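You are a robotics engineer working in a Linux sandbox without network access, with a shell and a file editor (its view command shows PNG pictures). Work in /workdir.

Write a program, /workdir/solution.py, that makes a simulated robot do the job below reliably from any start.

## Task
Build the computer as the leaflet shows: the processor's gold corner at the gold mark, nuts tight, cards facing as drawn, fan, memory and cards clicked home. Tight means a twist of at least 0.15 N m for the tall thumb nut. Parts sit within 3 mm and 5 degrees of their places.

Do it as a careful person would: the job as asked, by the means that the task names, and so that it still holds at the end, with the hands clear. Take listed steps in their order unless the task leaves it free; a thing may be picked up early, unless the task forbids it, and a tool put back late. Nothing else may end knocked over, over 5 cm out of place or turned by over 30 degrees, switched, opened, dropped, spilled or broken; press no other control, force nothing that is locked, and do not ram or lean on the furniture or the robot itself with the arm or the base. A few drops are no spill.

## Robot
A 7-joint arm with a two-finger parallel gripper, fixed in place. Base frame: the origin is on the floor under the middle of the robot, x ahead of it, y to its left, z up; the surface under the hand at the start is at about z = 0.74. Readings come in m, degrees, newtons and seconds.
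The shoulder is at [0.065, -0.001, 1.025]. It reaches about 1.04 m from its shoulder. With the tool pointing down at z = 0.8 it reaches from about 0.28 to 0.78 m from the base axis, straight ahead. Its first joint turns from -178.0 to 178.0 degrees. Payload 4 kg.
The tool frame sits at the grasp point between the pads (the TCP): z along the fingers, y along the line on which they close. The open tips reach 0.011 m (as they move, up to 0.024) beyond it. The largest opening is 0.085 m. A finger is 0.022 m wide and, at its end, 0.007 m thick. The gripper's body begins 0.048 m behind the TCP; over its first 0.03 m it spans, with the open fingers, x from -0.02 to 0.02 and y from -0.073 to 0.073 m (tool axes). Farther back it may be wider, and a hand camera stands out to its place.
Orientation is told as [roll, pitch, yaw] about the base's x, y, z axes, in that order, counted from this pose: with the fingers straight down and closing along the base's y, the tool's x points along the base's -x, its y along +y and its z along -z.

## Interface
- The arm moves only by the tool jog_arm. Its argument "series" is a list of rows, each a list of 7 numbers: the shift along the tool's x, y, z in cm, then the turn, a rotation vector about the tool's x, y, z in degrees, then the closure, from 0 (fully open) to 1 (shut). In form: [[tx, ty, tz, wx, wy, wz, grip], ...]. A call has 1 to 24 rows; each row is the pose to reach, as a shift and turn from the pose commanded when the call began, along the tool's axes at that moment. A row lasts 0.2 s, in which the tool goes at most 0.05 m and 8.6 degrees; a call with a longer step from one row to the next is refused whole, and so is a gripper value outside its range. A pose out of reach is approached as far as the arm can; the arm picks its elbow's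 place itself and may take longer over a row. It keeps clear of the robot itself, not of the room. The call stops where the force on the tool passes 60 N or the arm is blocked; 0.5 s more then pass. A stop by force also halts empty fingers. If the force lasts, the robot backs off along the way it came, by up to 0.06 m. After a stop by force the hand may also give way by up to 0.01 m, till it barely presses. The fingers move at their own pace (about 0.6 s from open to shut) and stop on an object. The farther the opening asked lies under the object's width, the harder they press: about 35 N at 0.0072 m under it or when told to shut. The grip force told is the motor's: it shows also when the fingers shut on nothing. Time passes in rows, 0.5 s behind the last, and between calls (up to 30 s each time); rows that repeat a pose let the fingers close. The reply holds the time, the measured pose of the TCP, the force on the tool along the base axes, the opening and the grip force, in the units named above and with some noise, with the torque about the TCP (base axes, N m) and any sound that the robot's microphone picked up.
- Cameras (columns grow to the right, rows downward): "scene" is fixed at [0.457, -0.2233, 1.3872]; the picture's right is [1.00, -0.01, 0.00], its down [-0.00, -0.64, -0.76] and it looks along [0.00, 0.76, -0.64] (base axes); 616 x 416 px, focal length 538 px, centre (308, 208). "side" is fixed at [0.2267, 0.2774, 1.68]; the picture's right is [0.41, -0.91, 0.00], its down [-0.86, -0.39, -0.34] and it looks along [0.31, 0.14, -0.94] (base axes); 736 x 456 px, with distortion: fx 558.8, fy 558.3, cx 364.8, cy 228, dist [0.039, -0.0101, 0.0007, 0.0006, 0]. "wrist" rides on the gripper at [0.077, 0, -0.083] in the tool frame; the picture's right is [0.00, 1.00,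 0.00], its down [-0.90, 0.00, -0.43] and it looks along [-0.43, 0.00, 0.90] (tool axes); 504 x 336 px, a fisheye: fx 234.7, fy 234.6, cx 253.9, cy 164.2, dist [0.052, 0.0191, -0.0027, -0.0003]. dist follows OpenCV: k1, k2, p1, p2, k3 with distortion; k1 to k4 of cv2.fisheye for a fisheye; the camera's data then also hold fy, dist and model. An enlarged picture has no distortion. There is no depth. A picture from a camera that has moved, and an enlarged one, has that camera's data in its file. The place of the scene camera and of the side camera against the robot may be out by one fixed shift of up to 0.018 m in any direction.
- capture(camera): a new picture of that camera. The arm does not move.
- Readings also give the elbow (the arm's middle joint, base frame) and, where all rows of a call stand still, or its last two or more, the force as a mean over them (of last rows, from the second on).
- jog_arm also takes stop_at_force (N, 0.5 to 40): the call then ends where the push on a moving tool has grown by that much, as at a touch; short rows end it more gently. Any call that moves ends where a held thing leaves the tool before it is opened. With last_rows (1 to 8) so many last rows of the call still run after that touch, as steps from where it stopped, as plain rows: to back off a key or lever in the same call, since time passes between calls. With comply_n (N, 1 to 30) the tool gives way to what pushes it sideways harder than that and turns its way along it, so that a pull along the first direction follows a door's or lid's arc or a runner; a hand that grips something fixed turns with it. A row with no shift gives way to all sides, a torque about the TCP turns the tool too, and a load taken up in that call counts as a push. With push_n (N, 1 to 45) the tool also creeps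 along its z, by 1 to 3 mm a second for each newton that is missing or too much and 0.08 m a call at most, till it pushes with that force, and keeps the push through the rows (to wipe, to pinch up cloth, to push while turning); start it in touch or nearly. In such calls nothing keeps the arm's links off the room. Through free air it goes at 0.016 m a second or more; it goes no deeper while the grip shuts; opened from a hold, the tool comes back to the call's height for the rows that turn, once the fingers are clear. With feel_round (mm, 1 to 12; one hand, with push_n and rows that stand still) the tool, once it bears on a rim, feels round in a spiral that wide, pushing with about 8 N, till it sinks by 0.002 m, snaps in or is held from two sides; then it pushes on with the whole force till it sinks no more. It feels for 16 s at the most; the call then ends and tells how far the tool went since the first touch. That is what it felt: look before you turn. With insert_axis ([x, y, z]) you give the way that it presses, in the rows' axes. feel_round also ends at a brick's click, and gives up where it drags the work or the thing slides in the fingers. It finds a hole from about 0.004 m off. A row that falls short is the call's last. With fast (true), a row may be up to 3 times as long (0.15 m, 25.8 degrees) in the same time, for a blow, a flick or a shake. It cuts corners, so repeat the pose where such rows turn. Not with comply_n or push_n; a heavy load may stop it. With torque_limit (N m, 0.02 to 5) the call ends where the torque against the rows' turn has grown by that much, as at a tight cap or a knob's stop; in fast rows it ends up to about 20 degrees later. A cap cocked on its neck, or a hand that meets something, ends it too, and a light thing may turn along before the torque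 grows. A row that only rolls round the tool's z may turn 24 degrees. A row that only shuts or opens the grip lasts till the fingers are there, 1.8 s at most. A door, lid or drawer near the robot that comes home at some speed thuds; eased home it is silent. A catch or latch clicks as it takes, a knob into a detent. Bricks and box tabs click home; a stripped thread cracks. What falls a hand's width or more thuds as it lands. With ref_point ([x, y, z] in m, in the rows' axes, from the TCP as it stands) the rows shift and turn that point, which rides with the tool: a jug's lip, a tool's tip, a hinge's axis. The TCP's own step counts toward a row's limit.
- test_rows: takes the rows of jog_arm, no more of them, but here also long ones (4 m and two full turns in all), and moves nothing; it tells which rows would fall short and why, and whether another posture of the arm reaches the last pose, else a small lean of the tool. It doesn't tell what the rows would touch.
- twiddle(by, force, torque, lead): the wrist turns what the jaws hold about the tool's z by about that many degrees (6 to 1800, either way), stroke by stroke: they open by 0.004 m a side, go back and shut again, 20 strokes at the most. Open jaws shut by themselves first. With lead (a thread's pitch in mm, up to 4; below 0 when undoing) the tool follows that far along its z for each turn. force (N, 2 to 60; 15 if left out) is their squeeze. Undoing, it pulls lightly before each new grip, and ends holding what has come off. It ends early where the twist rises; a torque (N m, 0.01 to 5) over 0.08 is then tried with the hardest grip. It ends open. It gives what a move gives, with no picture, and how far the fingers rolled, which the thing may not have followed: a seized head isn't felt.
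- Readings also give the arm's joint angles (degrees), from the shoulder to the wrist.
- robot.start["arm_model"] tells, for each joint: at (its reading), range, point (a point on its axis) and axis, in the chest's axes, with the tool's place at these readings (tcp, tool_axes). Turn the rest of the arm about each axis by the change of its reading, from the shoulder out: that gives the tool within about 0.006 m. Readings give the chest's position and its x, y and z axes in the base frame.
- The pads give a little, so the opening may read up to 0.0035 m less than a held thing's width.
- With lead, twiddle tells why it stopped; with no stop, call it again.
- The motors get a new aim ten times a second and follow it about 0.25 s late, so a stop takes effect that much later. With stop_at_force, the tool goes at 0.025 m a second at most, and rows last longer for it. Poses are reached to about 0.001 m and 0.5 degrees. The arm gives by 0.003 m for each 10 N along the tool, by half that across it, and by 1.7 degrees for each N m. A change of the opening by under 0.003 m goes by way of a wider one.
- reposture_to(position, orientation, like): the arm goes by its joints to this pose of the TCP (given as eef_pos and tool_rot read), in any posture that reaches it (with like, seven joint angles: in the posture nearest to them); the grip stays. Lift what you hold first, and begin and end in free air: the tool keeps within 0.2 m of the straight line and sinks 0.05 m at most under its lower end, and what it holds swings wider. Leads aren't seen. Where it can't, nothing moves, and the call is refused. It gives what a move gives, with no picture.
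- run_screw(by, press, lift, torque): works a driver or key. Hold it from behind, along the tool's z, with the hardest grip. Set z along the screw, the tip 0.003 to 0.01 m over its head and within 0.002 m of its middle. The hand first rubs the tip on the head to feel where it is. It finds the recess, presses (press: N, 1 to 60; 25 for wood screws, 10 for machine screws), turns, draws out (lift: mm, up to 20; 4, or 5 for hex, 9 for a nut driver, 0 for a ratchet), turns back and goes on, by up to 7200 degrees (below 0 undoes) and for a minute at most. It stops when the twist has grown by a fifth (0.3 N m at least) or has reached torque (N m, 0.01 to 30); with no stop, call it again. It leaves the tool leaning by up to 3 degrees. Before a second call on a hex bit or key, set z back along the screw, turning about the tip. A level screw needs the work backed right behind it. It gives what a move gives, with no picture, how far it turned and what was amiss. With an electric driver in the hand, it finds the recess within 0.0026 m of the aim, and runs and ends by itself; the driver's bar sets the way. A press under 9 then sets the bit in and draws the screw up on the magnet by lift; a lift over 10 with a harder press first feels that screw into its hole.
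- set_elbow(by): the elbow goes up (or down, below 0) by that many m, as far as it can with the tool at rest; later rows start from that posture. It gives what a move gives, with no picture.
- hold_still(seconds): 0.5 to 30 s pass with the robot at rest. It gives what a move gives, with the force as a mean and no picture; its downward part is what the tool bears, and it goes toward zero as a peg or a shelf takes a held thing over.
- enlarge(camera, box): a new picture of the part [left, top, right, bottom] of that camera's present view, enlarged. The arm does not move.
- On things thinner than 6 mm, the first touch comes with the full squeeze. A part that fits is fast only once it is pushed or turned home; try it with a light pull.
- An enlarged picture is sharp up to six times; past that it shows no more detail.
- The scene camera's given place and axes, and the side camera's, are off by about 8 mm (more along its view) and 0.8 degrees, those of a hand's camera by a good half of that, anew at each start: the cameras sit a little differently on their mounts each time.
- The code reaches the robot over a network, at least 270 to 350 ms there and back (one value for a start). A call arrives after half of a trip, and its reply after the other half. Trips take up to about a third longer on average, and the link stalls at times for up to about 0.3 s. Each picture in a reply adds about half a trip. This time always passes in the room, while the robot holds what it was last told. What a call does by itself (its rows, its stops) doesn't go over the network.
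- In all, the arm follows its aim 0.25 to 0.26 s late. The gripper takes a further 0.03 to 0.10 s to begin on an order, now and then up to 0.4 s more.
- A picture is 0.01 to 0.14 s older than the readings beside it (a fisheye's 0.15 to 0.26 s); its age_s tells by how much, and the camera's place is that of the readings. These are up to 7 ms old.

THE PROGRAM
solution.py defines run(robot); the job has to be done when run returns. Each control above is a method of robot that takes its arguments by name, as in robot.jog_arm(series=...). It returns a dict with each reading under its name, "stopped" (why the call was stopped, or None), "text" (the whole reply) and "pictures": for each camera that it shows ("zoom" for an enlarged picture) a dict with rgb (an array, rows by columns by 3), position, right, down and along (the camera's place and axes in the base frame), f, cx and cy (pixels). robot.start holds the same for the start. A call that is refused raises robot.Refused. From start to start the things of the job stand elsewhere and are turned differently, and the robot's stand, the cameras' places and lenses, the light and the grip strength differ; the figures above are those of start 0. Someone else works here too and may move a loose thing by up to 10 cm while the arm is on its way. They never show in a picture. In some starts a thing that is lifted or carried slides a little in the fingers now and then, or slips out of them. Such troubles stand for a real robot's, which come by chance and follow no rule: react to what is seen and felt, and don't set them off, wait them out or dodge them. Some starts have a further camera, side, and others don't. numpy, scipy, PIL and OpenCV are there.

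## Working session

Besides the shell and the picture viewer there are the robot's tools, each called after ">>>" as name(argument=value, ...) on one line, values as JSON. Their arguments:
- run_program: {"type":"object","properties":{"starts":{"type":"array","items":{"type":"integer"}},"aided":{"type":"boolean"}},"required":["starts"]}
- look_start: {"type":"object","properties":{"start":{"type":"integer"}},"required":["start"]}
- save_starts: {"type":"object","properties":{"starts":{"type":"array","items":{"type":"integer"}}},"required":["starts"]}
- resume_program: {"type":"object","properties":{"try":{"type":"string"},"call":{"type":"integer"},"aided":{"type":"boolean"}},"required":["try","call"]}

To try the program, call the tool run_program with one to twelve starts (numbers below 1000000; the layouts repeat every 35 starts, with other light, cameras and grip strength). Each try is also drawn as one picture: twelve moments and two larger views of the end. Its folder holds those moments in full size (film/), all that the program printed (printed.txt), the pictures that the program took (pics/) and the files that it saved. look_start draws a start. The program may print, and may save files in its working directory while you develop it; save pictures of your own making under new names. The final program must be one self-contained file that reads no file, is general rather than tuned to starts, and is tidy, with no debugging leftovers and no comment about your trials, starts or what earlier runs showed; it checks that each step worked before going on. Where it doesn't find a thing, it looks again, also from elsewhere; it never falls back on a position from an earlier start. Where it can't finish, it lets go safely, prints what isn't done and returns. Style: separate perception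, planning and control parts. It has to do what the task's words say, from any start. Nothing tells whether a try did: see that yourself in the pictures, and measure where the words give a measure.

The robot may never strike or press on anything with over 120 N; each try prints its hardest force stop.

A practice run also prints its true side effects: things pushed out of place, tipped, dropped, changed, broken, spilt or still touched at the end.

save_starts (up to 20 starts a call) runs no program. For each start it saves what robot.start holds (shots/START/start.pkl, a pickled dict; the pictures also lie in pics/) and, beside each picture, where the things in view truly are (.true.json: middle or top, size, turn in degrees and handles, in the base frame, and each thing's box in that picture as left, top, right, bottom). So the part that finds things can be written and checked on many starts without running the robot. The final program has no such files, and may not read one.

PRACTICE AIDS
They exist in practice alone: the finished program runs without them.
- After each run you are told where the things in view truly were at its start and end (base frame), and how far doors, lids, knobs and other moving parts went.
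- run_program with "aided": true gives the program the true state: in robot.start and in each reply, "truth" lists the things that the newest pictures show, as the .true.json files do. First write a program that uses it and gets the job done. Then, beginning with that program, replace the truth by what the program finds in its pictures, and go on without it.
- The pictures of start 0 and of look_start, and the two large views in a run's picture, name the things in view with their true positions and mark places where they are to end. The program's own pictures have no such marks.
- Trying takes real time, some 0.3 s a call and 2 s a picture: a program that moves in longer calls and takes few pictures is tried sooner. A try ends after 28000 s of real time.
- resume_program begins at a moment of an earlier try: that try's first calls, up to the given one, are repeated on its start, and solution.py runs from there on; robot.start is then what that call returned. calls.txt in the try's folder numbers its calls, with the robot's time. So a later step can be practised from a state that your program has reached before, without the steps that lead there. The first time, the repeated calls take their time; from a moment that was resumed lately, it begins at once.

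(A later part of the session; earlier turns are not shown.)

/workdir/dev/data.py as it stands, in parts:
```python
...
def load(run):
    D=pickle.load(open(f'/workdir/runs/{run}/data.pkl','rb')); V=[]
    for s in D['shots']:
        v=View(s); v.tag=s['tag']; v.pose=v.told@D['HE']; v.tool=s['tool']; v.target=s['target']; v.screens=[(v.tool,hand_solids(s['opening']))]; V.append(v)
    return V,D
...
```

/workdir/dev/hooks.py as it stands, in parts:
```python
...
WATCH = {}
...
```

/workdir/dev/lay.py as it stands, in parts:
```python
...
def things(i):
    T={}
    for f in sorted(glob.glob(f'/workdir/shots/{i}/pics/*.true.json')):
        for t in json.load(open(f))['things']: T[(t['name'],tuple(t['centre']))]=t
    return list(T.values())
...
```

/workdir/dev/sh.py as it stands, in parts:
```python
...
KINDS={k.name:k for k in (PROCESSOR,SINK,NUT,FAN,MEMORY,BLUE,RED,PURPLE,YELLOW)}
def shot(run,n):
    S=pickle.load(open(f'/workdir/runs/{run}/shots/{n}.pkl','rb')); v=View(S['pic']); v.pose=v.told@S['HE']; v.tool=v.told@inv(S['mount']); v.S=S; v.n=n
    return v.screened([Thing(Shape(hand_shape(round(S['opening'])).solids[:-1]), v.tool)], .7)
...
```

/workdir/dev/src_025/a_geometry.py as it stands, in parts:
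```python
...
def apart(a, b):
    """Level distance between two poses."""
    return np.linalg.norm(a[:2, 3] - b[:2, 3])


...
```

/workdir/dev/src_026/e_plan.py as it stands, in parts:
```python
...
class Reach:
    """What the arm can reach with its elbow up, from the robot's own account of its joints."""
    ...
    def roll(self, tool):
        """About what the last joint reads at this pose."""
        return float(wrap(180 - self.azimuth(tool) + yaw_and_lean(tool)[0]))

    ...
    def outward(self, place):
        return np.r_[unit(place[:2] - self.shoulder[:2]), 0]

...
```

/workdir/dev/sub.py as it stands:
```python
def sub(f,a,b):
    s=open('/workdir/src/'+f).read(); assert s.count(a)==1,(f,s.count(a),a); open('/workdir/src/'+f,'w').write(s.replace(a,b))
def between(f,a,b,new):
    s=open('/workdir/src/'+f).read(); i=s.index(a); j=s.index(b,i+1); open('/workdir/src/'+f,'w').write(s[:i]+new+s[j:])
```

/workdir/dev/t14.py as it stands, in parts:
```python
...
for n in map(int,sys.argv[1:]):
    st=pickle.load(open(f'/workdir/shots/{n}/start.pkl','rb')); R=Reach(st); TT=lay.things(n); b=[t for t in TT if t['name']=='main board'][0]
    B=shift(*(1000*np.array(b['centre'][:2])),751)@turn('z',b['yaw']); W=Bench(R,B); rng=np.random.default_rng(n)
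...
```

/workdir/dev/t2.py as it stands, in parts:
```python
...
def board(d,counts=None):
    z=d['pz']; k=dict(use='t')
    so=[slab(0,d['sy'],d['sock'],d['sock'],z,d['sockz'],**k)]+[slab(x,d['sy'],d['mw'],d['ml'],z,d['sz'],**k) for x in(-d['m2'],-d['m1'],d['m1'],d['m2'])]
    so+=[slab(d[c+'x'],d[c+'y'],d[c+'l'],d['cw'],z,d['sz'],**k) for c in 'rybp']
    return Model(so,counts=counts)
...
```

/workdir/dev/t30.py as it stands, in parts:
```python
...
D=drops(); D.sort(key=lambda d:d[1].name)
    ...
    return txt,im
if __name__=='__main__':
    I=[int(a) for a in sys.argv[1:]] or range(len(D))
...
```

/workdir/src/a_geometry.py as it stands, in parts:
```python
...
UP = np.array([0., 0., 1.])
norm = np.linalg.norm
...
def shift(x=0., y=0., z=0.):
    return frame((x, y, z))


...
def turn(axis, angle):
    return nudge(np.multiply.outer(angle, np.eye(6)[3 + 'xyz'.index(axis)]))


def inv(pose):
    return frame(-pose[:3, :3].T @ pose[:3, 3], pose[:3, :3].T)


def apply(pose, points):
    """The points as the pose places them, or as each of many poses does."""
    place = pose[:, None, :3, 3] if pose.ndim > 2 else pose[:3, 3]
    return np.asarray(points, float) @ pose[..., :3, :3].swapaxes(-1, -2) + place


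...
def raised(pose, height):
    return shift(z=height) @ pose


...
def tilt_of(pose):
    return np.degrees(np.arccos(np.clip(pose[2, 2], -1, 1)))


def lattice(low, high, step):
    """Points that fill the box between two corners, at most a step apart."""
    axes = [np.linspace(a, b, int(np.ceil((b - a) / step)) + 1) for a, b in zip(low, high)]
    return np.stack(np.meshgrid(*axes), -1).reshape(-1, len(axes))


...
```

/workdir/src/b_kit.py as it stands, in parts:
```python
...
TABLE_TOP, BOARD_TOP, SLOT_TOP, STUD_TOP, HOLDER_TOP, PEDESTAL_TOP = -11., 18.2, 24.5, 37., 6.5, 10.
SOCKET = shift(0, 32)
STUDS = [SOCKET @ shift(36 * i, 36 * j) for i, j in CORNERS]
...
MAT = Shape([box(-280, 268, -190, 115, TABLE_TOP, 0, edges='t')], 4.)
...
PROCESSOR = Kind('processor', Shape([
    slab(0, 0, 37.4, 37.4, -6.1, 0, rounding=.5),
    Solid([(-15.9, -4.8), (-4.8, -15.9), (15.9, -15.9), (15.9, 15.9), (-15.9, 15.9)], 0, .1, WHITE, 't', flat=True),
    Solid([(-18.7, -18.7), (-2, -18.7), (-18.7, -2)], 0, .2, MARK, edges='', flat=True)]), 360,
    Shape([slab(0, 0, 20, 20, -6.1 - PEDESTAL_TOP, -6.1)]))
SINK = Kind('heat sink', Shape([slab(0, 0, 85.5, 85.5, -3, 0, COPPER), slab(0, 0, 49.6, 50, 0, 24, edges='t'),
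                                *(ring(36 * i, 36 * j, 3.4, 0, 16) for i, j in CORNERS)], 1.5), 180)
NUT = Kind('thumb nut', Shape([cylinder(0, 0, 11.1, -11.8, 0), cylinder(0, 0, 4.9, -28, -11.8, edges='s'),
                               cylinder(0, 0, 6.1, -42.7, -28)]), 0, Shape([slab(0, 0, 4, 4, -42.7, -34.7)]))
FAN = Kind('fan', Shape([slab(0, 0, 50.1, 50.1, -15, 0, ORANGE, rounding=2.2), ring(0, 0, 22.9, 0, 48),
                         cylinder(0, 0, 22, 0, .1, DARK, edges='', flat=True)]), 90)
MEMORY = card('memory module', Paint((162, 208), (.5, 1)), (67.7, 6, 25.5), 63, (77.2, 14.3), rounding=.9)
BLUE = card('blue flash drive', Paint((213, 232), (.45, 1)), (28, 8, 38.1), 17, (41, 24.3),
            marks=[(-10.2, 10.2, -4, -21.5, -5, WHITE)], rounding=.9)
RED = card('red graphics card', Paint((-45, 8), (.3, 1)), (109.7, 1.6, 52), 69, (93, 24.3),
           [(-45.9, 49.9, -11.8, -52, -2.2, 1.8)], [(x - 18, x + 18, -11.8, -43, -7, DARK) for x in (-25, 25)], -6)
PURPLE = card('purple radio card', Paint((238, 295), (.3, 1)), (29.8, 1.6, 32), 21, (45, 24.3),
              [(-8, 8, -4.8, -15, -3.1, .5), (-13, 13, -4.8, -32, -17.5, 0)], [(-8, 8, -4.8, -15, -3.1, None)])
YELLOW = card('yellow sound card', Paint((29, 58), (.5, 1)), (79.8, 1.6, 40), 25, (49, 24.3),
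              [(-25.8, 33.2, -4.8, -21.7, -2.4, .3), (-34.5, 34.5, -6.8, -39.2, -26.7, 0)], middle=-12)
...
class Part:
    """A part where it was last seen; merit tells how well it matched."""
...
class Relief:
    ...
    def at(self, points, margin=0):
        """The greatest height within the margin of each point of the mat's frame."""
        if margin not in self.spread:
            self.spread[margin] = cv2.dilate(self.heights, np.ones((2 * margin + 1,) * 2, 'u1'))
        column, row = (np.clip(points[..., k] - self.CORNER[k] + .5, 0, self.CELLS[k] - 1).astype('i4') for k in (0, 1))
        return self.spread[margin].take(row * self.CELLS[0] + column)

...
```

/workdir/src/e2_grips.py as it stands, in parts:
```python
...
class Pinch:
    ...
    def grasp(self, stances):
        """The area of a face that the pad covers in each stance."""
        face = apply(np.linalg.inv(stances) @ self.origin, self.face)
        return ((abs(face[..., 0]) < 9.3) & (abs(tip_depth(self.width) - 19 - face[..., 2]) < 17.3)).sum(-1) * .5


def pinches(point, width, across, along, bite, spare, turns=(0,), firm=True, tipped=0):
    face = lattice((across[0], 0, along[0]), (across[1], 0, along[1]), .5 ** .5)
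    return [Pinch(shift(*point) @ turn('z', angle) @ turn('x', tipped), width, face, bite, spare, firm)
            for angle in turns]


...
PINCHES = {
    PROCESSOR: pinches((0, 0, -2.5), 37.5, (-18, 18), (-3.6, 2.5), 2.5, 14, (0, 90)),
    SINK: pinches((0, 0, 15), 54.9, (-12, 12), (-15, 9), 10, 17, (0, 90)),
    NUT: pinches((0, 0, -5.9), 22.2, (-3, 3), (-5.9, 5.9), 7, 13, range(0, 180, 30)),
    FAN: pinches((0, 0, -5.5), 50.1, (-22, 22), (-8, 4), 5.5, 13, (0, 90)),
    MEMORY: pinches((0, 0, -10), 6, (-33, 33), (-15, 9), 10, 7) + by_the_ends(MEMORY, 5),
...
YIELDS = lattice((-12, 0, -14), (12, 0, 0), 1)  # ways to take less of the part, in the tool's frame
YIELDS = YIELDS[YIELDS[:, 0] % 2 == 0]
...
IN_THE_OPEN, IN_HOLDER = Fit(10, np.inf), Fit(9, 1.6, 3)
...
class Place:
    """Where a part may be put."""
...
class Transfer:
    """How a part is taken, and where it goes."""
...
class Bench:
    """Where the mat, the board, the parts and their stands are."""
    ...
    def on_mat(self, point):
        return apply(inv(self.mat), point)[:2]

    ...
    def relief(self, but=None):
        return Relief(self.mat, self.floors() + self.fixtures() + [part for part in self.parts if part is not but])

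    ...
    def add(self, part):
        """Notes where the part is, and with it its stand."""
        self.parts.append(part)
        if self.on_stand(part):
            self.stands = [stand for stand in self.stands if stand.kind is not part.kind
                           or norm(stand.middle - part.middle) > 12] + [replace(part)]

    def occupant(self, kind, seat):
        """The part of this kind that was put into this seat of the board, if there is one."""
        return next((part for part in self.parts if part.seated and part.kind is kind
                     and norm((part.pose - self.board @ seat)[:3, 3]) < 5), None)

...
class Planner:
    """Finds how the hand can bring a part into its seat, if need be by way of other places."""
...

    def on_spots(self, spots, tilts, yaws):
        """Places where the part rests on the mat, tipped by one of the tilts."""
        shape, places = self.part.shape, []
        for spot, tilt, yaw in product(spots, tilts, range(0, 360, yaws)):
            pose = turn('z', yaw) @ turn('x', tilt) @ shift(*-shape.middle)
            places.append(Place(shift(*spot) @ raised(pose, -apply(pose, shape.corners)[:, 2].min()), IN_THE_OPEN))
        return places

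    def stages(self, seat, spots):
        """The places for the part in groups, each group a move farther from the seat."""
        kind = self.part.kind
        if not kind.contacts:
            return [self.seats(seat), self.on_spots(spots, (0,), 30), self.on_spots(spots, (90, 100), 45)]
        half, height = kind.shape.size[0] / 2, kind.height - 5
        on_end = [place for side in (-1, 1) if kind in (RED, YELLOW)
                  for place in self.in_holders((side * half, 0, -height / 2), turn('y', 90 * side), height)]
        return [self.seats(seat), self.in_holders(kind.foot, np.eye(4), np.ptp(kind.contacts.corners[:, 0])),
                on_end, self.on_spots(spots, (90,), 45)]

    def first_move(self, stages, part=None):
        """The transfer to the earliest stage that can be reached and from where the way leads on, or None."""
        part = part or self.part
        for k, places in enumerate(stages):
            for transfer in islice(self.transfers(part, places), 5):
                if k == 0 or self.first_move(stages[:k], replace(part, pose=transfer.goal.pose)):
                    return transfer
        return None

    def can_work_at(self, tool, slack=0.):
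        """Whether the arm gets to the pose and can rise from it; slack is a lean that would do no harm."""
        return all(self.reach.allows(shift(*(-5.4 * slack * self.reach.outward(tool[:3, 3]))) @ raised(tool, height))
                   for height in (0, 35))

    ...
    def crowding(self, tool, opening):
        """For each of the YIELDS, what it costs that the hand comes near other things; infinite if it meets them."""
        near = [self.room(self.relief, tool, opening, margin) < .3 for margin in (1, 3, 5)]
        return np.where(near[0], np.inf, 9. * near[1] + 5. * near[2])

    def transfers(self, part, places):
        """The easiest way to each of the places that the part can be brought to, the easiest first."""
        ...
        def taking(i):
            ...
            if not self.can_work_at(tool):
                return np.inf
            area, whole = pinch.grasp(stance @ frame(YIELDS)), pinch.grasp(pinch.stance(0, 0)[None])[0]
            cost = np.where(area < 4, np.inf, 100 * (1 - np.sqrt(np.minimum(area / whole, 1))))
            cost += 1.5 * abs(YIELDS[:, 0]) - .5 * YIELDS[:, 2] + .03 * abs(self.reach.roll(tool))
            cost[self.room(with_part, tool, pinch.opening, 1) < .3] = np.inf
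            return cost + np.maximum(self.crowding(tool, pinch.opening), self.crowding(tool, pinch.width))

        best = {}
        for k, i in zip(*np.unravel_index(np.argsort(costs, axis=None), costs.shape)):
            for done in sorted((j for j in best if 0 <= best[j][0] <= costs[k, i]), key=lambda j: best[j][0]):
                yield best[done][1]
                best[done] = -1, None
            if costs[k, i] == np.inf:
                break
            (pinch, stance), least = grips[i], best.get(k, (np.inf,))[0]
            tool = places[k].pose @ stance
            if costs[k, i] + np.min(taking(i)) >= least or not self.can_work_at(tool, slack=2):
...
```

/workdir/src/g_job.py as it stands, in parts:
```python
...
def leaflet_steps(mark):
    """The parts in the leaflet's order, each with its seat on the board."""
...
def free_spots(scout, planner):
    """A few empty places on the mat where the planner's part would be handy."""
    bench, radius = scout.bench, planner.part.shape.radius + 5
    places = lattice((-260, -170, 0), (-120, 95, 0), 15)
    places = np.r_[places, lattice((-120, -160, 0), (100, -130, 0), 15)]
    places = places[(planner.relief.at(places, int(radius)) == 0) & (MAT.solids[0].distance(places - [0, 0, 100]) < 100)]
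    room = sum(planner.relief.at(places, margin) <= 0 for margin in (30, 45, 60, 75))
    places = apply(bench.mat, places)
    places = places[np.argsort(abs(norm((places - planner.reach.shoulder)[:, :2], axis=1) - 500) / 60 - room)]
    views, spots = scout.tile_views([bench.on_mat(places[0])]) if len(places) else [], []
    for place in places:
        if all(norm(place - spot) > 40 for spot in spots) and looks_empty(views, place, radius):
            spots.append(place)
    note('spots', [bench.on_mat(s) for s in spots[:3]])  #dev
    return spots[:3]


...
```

```bash
cd /workdir/dev && python - <<'E'
from sub import *
f='e2_grips.py'
sub(f,"""    NUT: pinches((0, 0, -5.9), 22.2, (-3, 3), (-5.9, 5.9), 7, 13, range(0, 180, 30)),
""","""    NUT: (pinches((0, 0, -5.9), 22.2, (-3, 3), (-5.9, 5.9), 7, 13, range(0, 180, 30))
          + pinches((0, 0, -35), 12.2, (-2, 2), (-7, 7), 5, 7, (0, 90), False)),
""")
between(f,"    def on_spots(","    def stages(",'''    def on_spots(self, spots, tipped, step):
        """Places where the part, tipped like this, rests on the mat, a step of yaw apart."""
        shape = self.part.shape
        poses = turn('z', np.arange(0, 360, step)) @ tipped @ shift(*-shape.middle)
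        return [Place(shift(*spot) @ raised(pose, -apply(pose, shape.corners)[:, 2].min()), IN_THE_OPEN)
                for spot in spots for pose in poses]

''')
sub(f,"""            return [self.seats(seat), self.on_spots(spots, (0,), 30), self.on_spots(spots, (90, 100), 45)]
""","""            on_side = turn('y', 80 if kind is NUT else 90)
            return [self.seats(seat), self.on_spots(spots, np.eye(4), 30), self.on_spots(spots, on_side, 45)]
""")
sub(f,"on_end, self.on_spots(spots, (90,), 45)]","on_end, self.on_spots(spots, turn('x', -90), 45)]")
sub(f,"islice(self.transfers(part, places), 5)","islice(self.transfers(part, places), 16)")
E
python - <<'E'
from sh import *
print(apply(turn('y',80),[[0,0,0],[0,0,-42.7]]), apply(turn('x',-90),[0,-1,0]), apply(turn('x',90),[0,-1,0]))
E
cat > t34.py <<'E'
from t30 import *
HOMES=[(MEMORY,x,65,90) for x in (145,182,219,256)]+[(RED,196,-28.4,0),(YELLOW,187,-88,0),(BLUE,220,-150,0),(PURPLE,135,-152,0)]
def stands(mat): return [Part(k,mat@shift(x,y,k.perch+k.height)@turn('z',a)@shift(*-k.shape.middle*[1,1,0])) for k,x,y,a in HOMES]
def bench_for(run,S):
    b=Bench(S['board']); b.stands=stands(b.mat)
    b.parts=[Part(KINDS[k],P,seated=s) for k,P,s,h in S['parts'] if k in KINDS]
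    return b
def reach_for(run):
    s=int(run.split('start')[1]); return Reach(pickle.load(open(f'/workdir/shots/{s%35}/start.pkl','rb')))
POSES=np.load('/workdir/dev/poses.npy')
def setup(i):
    run,k,ns,c=D[i]; b=bench_for(run,shot(run,ns[0]).S); P=POSES[i]
    if k is NUT:
        way=np.cross(UP,P[:3,2]) if tilt_of(P)>5 else b.board[:3,1]; P=P@turn('z',np.degrees(np.arctan2(*(way@P[:3,1::-1])))-90)
    part=Part(k,P); b.parts.append(part); return b,part,reach_for(run)
class Blind:
    def __init__(s,b): s.bench=b
    def tile_views(s,t): return []
g_job.looks_empty=lambda *a:True; g_job.note=lambda *a:None
def route(b,part,R):
    k=part.kind; t0=time.time(); all_=[s for kk,s in leaflet_steps(raised(SOCKET,BOARD_TOP)) if kk is k]
    seats=[s for s in all_ if not b.occupant(k,s)]
    if not seats: seats=all_; b.parts.remove(b.occupant(k,seats[0]))
    txt=f'{k.name[:4]} t{tilt_of(part.pose):.0f}'
    for step in range(5):
        pl=Planner(R,b,part)
        tr=pl.first_move(pl.stages(b.board@seats[0],[])) or pl.first_move(pl.stages(b.board@seats[0],free_spots(Blind(b),pl)))
        if not tr: txt+=' NONE'; break
        txt+=f" | p{PINCHES[k].index(tr.pinch)} {180-tilt_of(part.pose@inv(tr.held)):.0f}>{180-tilt_of(tr.goal.pose@inv(tr.held)):.0f} a{tr.pinch.grasp(inv(tr.held)[None])[0]:.0f} "+('seat' if tr.goal.is_seat else '%.0f,%.0f t%.0f'%(*b.on_mat(tr.goal.pose[:3,3]),tilt_of(tr.goal.pose)))
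        if tr.goal.is_seat: break
        part.pose=tr.goal.pose
    return txt+f' {time.time()-t0:.1f}s'
def one(i): return f'{i} '+route(*setup(i))
if __name__=='__main__':
    with Pool(2) as P:
        for r in P.imap(one,[int(a) for a in sys.argv[1:]] or range(len(D))): print(r)
E
python t34.py 0 1 2 3 19 20 21 22 35 36 37 38 39 40 41 42 43 44 45 46 47 49 51 55 56
```

```text
[[  0.    0.    0. ]
 [-42.1   0.   -7.4]] [ 0. -0.  1.] [ 0. -0. -1.]
0 blue t103 | p1 28>75 a46 219,65 t0 | p0 0>0 a442 seat 0.7s
1 blue t77 | p1 22>55 a90 182,65 t0 | p0 0>0 a442 seat 0.9s
2 blue t114 | p1 20>10 a55 -190,-148 t90 | p1 35>55 a27 256,65 t0 | p0 5>5 a444 seat 3.0s
3 blue t82 | p1 17>65 a148 256,65 t0 | p0 0>0 a442 seat 0.9s
19 memo t63 | p1 33>30 a76 145,65 t0 | p0 0>0 a338 seat 2.1s
20 memo t68 | p1 18>50 a4 182,65 t0 | p0 0>0 a338 seat 2.0s
21 memo t90 | p1 55>35 a86 182,65 t0 | p0 0>0 a338 seat 1.9s
22 memo t85 | p1 70>15 a81 145,65 t0 | p0 0>0 a338 seat 2.0s
35 purp t90 NONE 0.9s
36 purp t109 | p1 34>75 a47 190,-23 t0 | p0 0>0 a336 seat 1.6s
37 purp t108 NONE 0.2s
38 purp t90 | p1 40>50 a9 256,65 t0 | p0 5>5 a342 seat 1.5s
39 red  t114 | p1 63>25 a56 216,-23 t90 | p0 55>35 a422 seat 1.3s
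40 red  t82 NONE 3.1s
41 red  t79 | p1 46>30 a51 164,-23 t90 | p0 60>30 a483 seat 1.1s
42 red  t81 NONE 5.4s
43 red  t93 | p1 47>30 a54 145,39 t90 | p0 55>35 a460 seat 0.9s
44 thum t180 NONE 47.6s
45 thum t85 | p0 15>70 a84 -260,-155 t0 | p4 0>0 a85 seat 1.0s
46 thum t80 | p0 35>45 a87 -190,-170 t0 | p5 0>0 a85 seat 1.1s
47 thum t110 | p6 15>45 a28 -260,-120 t80 | p0 35>45 a87 -218,-141 t0 | p1 0>0 a85 seat 2.2s
49 thum t101 | p0 36>65 a87 -190,-82 t0 | p1 0>0 a85 seat 1.4s
51 thum t82 NONE 6.1s
55 yell t101 | p2 28>35 a52 170,-23 t90 | p0 55>35 a386 seat 2.2s
56 yell t105 | p1 45>60 a36 178,-23 t0 | p0 0>0 a364 seat 2.4s
```

```bash
cd /workdir/dev && python - <<'E'
from sub import *
f='e2_grips.py'
sub(f,"on_end, self.on_spots(spots, turn('x', -90), 45)]","on_end, [place for tilt in (90, -90) for place in self.on_spots(spots, turn('x', tilt), 45)]]")
f='g_job.py'
between(f,"    places = lattice((-260, -170, 0)","    room = sum(","""    places = lattice(MAT.corners.min(0) * [1, 1, 0] + [radius, radius, 0], MAT.corners.max(0) - [radius, radius, 0], 15)
    places = places[planner.relief.at(places, int(radius)) == 0]
""")
E
cat > t42.py <<'E'
from t34 import *
def nominal(i):
    T=lay.things(i); bd=[t for t in T if t['name']=='main board'][0]; B=shift(*(1000*np.array(bd['centre'][:2])),751)@turn('z',bd['yaw']); b=Bench(B); b.stands=stands(B)
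    b.parts=[replace(s) for s in b.stands]; R=Reach(pickle.load(open(f'/workdir/shots/{i}/start.pkl','rb')))
    for t in T:
        for k in (PROCESSOR,SINK,NUT,FAN):
            if k.name in t['name']:
                P=shift(*(1000*np.array(t['centre'])))@turn('z',t['yaw'])@turn('y',t['tilt'] if k is NUT else 0)@shift(*-k.shape.middle)
                if k is SINK: P=shift(0,0,2)@P
                b.add(Part(k,P))
    out=[]
    for k,seat in leaflet_steps(raised(SOCKET,BOARD_TOP)):
        L=[p for p in b.parts if p.kind is k and not p.seated]
        if not L: out.append(k.name[:4]+' missing'); continue
        p=min(L,key=lambda p:norm(b.on_mat(p.middle))); r=route(b,p,R); p.pose=B@seat; p.seated=True
        m=re.fullmatch(r'.{4} t0 \| p\d (\d+)>(\d+) a(\d+) seat (\S+)s',r)
        if not m or int(m[1])>5 or int(m[2])>5: out.append(r)
    return f'{i} '+' ;; '.join(out)
if __name__=='__main__':
    with Pool(2) as P:
        for r in P.imap(nominal,[int(a) for a in sys.argv[1:]] or range(35)): print(r)
E
python t42.py | cut -c1-260; python t34.py 35 37 44
```

```text
0 heat t0 | p0 15>15 a336 seat 0.1s ;; thum t0 | p5 10>10 a84 -162,-161 t0 | p5 0>0 a85 seat 0.6s ;; fan t0 | p1 0>0 a156 seat 0.2s ;; memo t0 | p0 10>10 a334 seat 0.2s
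1 fan t0 | p1 0>0 a156 seat 0.2s
2 fan t0 | p1 0>0 a156 seat 0.1s
3 thum t80 | p0 25>55 a89 -251,-161 t0 | p4 0>0 a85 seat 1.1s ;; fan t0 | p1 0>0 a156 seat 0.2s
4 fan t0 | p1 0>0 a156 seat 0.1s
5 thum t0 | p4 5>5 a84 -236,-161 t0 | p3 0>0 a85 seat 0.6s ;; thum t0 | p2 10>10 a84 -236,-161 t0 | p2 0>0 a85 seat 0.7s ;; fan t0 | p1 0>0 a156 seat 0.2s
6 fan t0 | p1 0>0 a156 seat 0.1s
7 thum t0 | p0 10>10 a84 -236,-161 t0 | p5 0>0 a85 seat 0.5s ;; thum t0 | p5 10>10 a84 -236,-161 t0 | p4 0>0 a85 seat 0.5s ;; fan t0 | p1 0>0 a156 seat 0.1s
8 thum t0 | p3 5>5 a84 -177,-161 t0 | p3 0>0 a85 seat 0.8s ;; fan t0 | p1 0>0 a156 seat 0.2s
9 fan t0 | p1 0>0 a156 seat 0.1s
10 fan t0 | p1 0>0 a156 seat 0.1s
11 thum t180 NONE 44.9s ;; fan t0 | p1 0>0 a156 seat 0.2s
12 fan t0 | p1 0>0 a156 seat 0.1s
13 fan t0 | p1 0>0 a156 seat 0.2s
14 fan t0 | p1 0>0 a156 seat 0.2s
15 fan t0 | p1 0>0 a156 seat 0.2s
16 fan t0 | p1 0>0 a156 seat 0.1s
17 fan t0 | p1 0>0 a156 seat 0.2s
18 fan t0 | p1 0>0 a156 seat 0.2s
19 fan t0 | p1 0>0 a156 seat 0.2s
20 fan t0 | p1 0>0 a156 seat 0.2s
21 fan t0 | p1 0>0 a156 seat 0.2s
22 fan t0 | p1 0>0 a156 seat 0.2s
23 fan t0 | p1 0>0 a156 seat 0.1s ;; memo t0 | p0 10>10 a334 seat 0.2s
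24 thum t180 NONE 54.3s ;; fan t0 | p1 0>0 a156 seat 0.1s
25 fan t0 | p1 0>0 a156 seat 0.2s
26 thum t81 | p0 21>60 a90 -206,-103 t0 | p1 0>0 a85 seat 1.4s ;; fan t0 | p1 0>0 a156 seat 0.1s
27 thum t0 | p1 5>5 a84 -147,-161 t0 | p1 0>0 a85 seat 0.8s ;; thum t0 | p1 10>10 a84 -147,-161 t0 | p1 0>0 a85 seat 0.7s ;; thum t0 | p4 5>5 a84 -147,-161 t0 | p4 0>0 a85 seat 0.7s ;; fan t0 | p1 0>0 a156 seat 0.2s
28 fan t0 | p1 0>0 a156 seat 0.2s
29 thum t180 NONE 40.3s ;; fan t0 | p1 0>0 a156 seat 0.2s
30 thum t0 | p5 5>5 a84 -251,-161 t0 | p5 0>0 a85 seat 0.7s ;; fan t0 | p1 0>0 a156 seat 0.1s
31 fan t0 | p1 0>0 a156 seat 0.1s
32 fan t0 | p1 0>0 a156 seat 0.1s
33 thum t0 | p4 10>10 a84 -147,-161 t0 | p4 0>0 a85 seat 0.7s ;; thum t0 | p4 10>10 a84 -147,-161 t0 | p4 0>0 a85 seat 0.6s ;; fan t0 | p1 0>0 a156 seat 0.1s
34 fan t0 | p1 0>0 a156 seat 0.1s
35 purp t90 | p1 13>0 a40 -223,-130 t90 | p1 45>45 a10 175,-85 t0 | p0 0>0 a276 seat 5.1s
37 purp t108 | p1 13>5 a42 -238,-145 t90 | p1 40>50 a12 182,65 t0 | p0 0>0 a336 seat 3.9s
44 thum t180 NONE 45.9s
```

```bash
cd /workdir/dev && cat > t43.py <<'E'
from t34 import *
b,part,R=setup(44); pl=Planner(R,b,part); spots=free_spots(Blind(b),pl); print([b.on_mat(s) for s in spots],[norm((s-R.shoulder)[:2]) for s in spots])
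st=pl.stages(b.board@raised(STUDS[0],72.2),spots)
for tr in pl.transfers(part,st[2]):
    G=tr.goal.pose; out=R.outward(G[:3,3]); ang=np.degrees(np.arctan2(np.cross(out,G[:3,2])[2],out@G[:3,2]))
    p2=replace(part,pose=G); t0=time.time(); n=next(pl.transfers(p2,st[1]),None)
    print(b.on_mat(G[:3,3]),'head dir %.0f'%ang,'p',PINCHES[NUT].index(tr.pinch),'lean %.0f>%.0f'%(180-tilt_of(part.pose@inv(tr.held)),180-tilt_of(G@inv(tr.held))),n and '%.0f>%.0f'%(180-tilt_of(G@inv(n.held)),180-tilt_of(n.goal.pose@inv(n.held))),'%.1f'%(time.time()-t0))
E
python t43.py | head -30
```

```text
[array([-250.9, -146.4]), array([-191.6, -117.4]), array([-206.4, -160.9])] [np.float64(500.1452200772503), np.float64(495.45419278299505), np.float64(464.1392643628849)]
[-250.7 -125.4] head dir -33 p 6 lean 50>50 30>50 0.2
[-229.9 -146.6] head dir -122 p 6 lean 50>50 35>45 0.6
[-185.4 -161.1] head dir -119 p 6 lean 50>50 35>45 0.6
[-272.  -146.2] head dir 54 p 6 lean 50>50 35>45 0.6
[-227.4 -160.7] head dir 57 p 6 lean 50>50 35>45 0.6
[-212.6 -117.2] head dir 61 p 6 lean 50>50 35>45 0.6
[-235.9 -131.7] head dir -77 p 6 lean 50>50 35>45 0.6
[-191.4 -146.2] head dir -73 p 6 lean 50>50 35>45 0.6
[-176.6 -102.6] head dir -70 p 6 lean 50>50 35>45 0.6
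[-265.9 -161.1] head dir 98 p 6 lean 50>50 35>45 0.6
[-221.4 -175.7] head dir 102 p 6 lean 50>50 35>45 0.6
[-206.6 -132.1] head dir 106 p 6 lean 50>50 35>45 0.6
[-191.7 -175.9] head dir -165 p 6 lean 60>40 30>50 0.4
[-191.7 -138.4] head dir 152 p 6 lean 60>40 35>45 0.4
[-206.6 -182. ] head dir 148 p 6 lean 60>40 35>45 0.4
[-170.5 -117.6] head dir -115 p 6 lean 60>40 35>45 0.6
[-236.2 -161.4] head dir -169 p 6 lean 65>35 35>45 0.4
[-191.4  -96.3] head dir -26 p 6 lean 60>40 35>45 0.3
[-176.8 -132.4] head dir -161 p 6 lean 70>30 35>45 0.3
[-251.1 -167.4] head dir 144 p 6 lean 70>30 35>45 0.6
[-206.2 -139.9] head dir -30 p 6 lean 65>35 35>45 0.3
[-206.3 -102.4] head dir 17 p 6 lean 65>35 30>50 0.2
```

```bash
cd /workdir/dev && cat > t43.py <<'E'
from t34 import *
b,part,R=setup(44); pl=Planner(R,b,part); spots=free_spots(Blind(b),pl)
st=pl.stages(b.board@raised(STUDS[0],72.2),spots)
tr=next(pl.transfers(part,st[2])); p2=replace(part,pose=tr.goal.pose); n=next(pl.transfers(p2,st[1])); p3=replace(part,pose=n.goal.pose)
print([p.cost for p in st[0]]); print(list(pl.transfers(p3,st[0]))[:1], tilt_of(p3.pose))
E
python t43.py | cut -c1-300
```

```text
[np.float64(8.979284606369363), np.float64(8.98037165570328), np.float64(8.982796347451506), np.float64(8.986393438446896), np.float64(8.99091778917962), np.float64(8.996061071818778), np.float64(8.998527217283746), np.float64(8.993215872850884), np.float64(8.988366850525367), np.float64(8.984310602
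[] 0.0
```

```bash
cd /workdir/dev && python - <<'E'
from sub import *
f='e2_grips.py'
s=open('/workdir/src/'+f).read(); i=s.index("        best = {}\n")
s=s[:i]+'''        def settled(bound):
            """The ways found so far that no grip costing at least the bound could better."""
            return [best.pop(k)[1] for k in sorted(best, key=lambda k: best[k][0]) if best[k][0] <= bound]

        best, least = {}, np.full(len(places), np.inf)
        for k, i in zip(*np.unravel_index(np.argsort(costs, axis=None)[:np.isfinite(costs).sum()], costs.shape)):
            yield from settled(costs[k, i])
            (pinch, stance), tool = grips[i], places[k].pose @ grips[i][1]
            if costs[k, i] + np.min(taking(i)) >= least[k] or not self.can_work_at(tool, slack=2):
                continue
            transfer = Transfer(part, pinch, None, places[k])
            cost = costs[k, i] + taking(i) + .03 * abs(self.reach.roll(tool))
            cost += self.crowding(raised(tool, 2.5 if seating else -1.5), transfer.release)
            if cost.min() < least[k]:
                least[k] = cost.min()
                best[k] = least[k], replace(transfer, held=inv(stance @ shift(*YIELDS[cost.argmin()])))
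        yield from settled(np.inf)
'''
open('/workdir/src/'+f,'w').write(s)
E
python t42.py 0 11 24 29 27| cut -c1-260; python t34.py 44 47 51 2
cat >> hooks.py <<'E'
LIMIT = 3300
_note0 = note
def note(*a):
    _note0(*a)
    if WATCH.get('t', 0) > LIMIT and a and a[0] in ('SETBACK', 'tap', 'seek'): raise RuntimeError('time limit')
E
cd .. && printf "\nWATCH['go on'] = True\n" > exp/goon.py && python build.py dev exp/goon.py
```

```text
0 heat t0 | p0 15>15 a336 seat 0.2s ;; thum t0 | p5 10>10 a84 -162,-161 t0 | p5 0>0 a85 seat 0.6s ;; fan t0 | p1 0>0 a156 seat 0.2s ;; memo t0 | p0 10>10 a334 seat 0.2s
11 thum t180 | p6 35>65 a32 -236,-59 t80 | p0 35>45 a87 -251,-74 t0 | p5 0>0 a85 seat 4.5s ;; fan t0 | p1 0>0 a156 seat 0.2s
24 thum t180 | p6 50>50 a34 -221,-88 t80 | p0 35>45 a87 -236,-103 t0 | p5 0>0 a85 seat 5.0s ;; fan t0 | p1 0>0 a156 seat 0.2s
29 thum t180 | p6 45>55 a32 -236,-15 t80 | p0 35>45 a87 -251,-30 t0 | p1 0>0 a85 seat 4.3s ;; fan t0 | p1 0>0 a156 seat 0.1s
27 thum t0 | p1 5>5 a84 -147,-161 t0 | p1 0>0 a85 seat 0.7s ;; thum t0 | p1 10>10 a84 -147,-161 t0 | p1 0>0 a85 seat 0.7s ;; thum t0 | p4 5>5 a84 -147,-161 t0 | p4 0>0 a85 seat 0.7s ;; fan t0 | p1 0>0 a156 seat 0.2s
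44 thum t180 | p6 50>50 a34 -251,-125 t80 | p0 30>50 a88 -251,-146 t0 | p4 0>0 a85 seat 6.3s
47 thum t110 | p6 15>45 a28 -177,-74 t80 | p0 35>45 a87 -162,-88 t0 | p5 0>0 a85 seat 2.5s
51 thum t82 NONE 5.4s
2 blue t114 | p1 20>10 a55 46,-137 t90 | p1 35>55 a27 256,65 t0 | p0 5>5 a444 seat 3.4s
1764 lines
```

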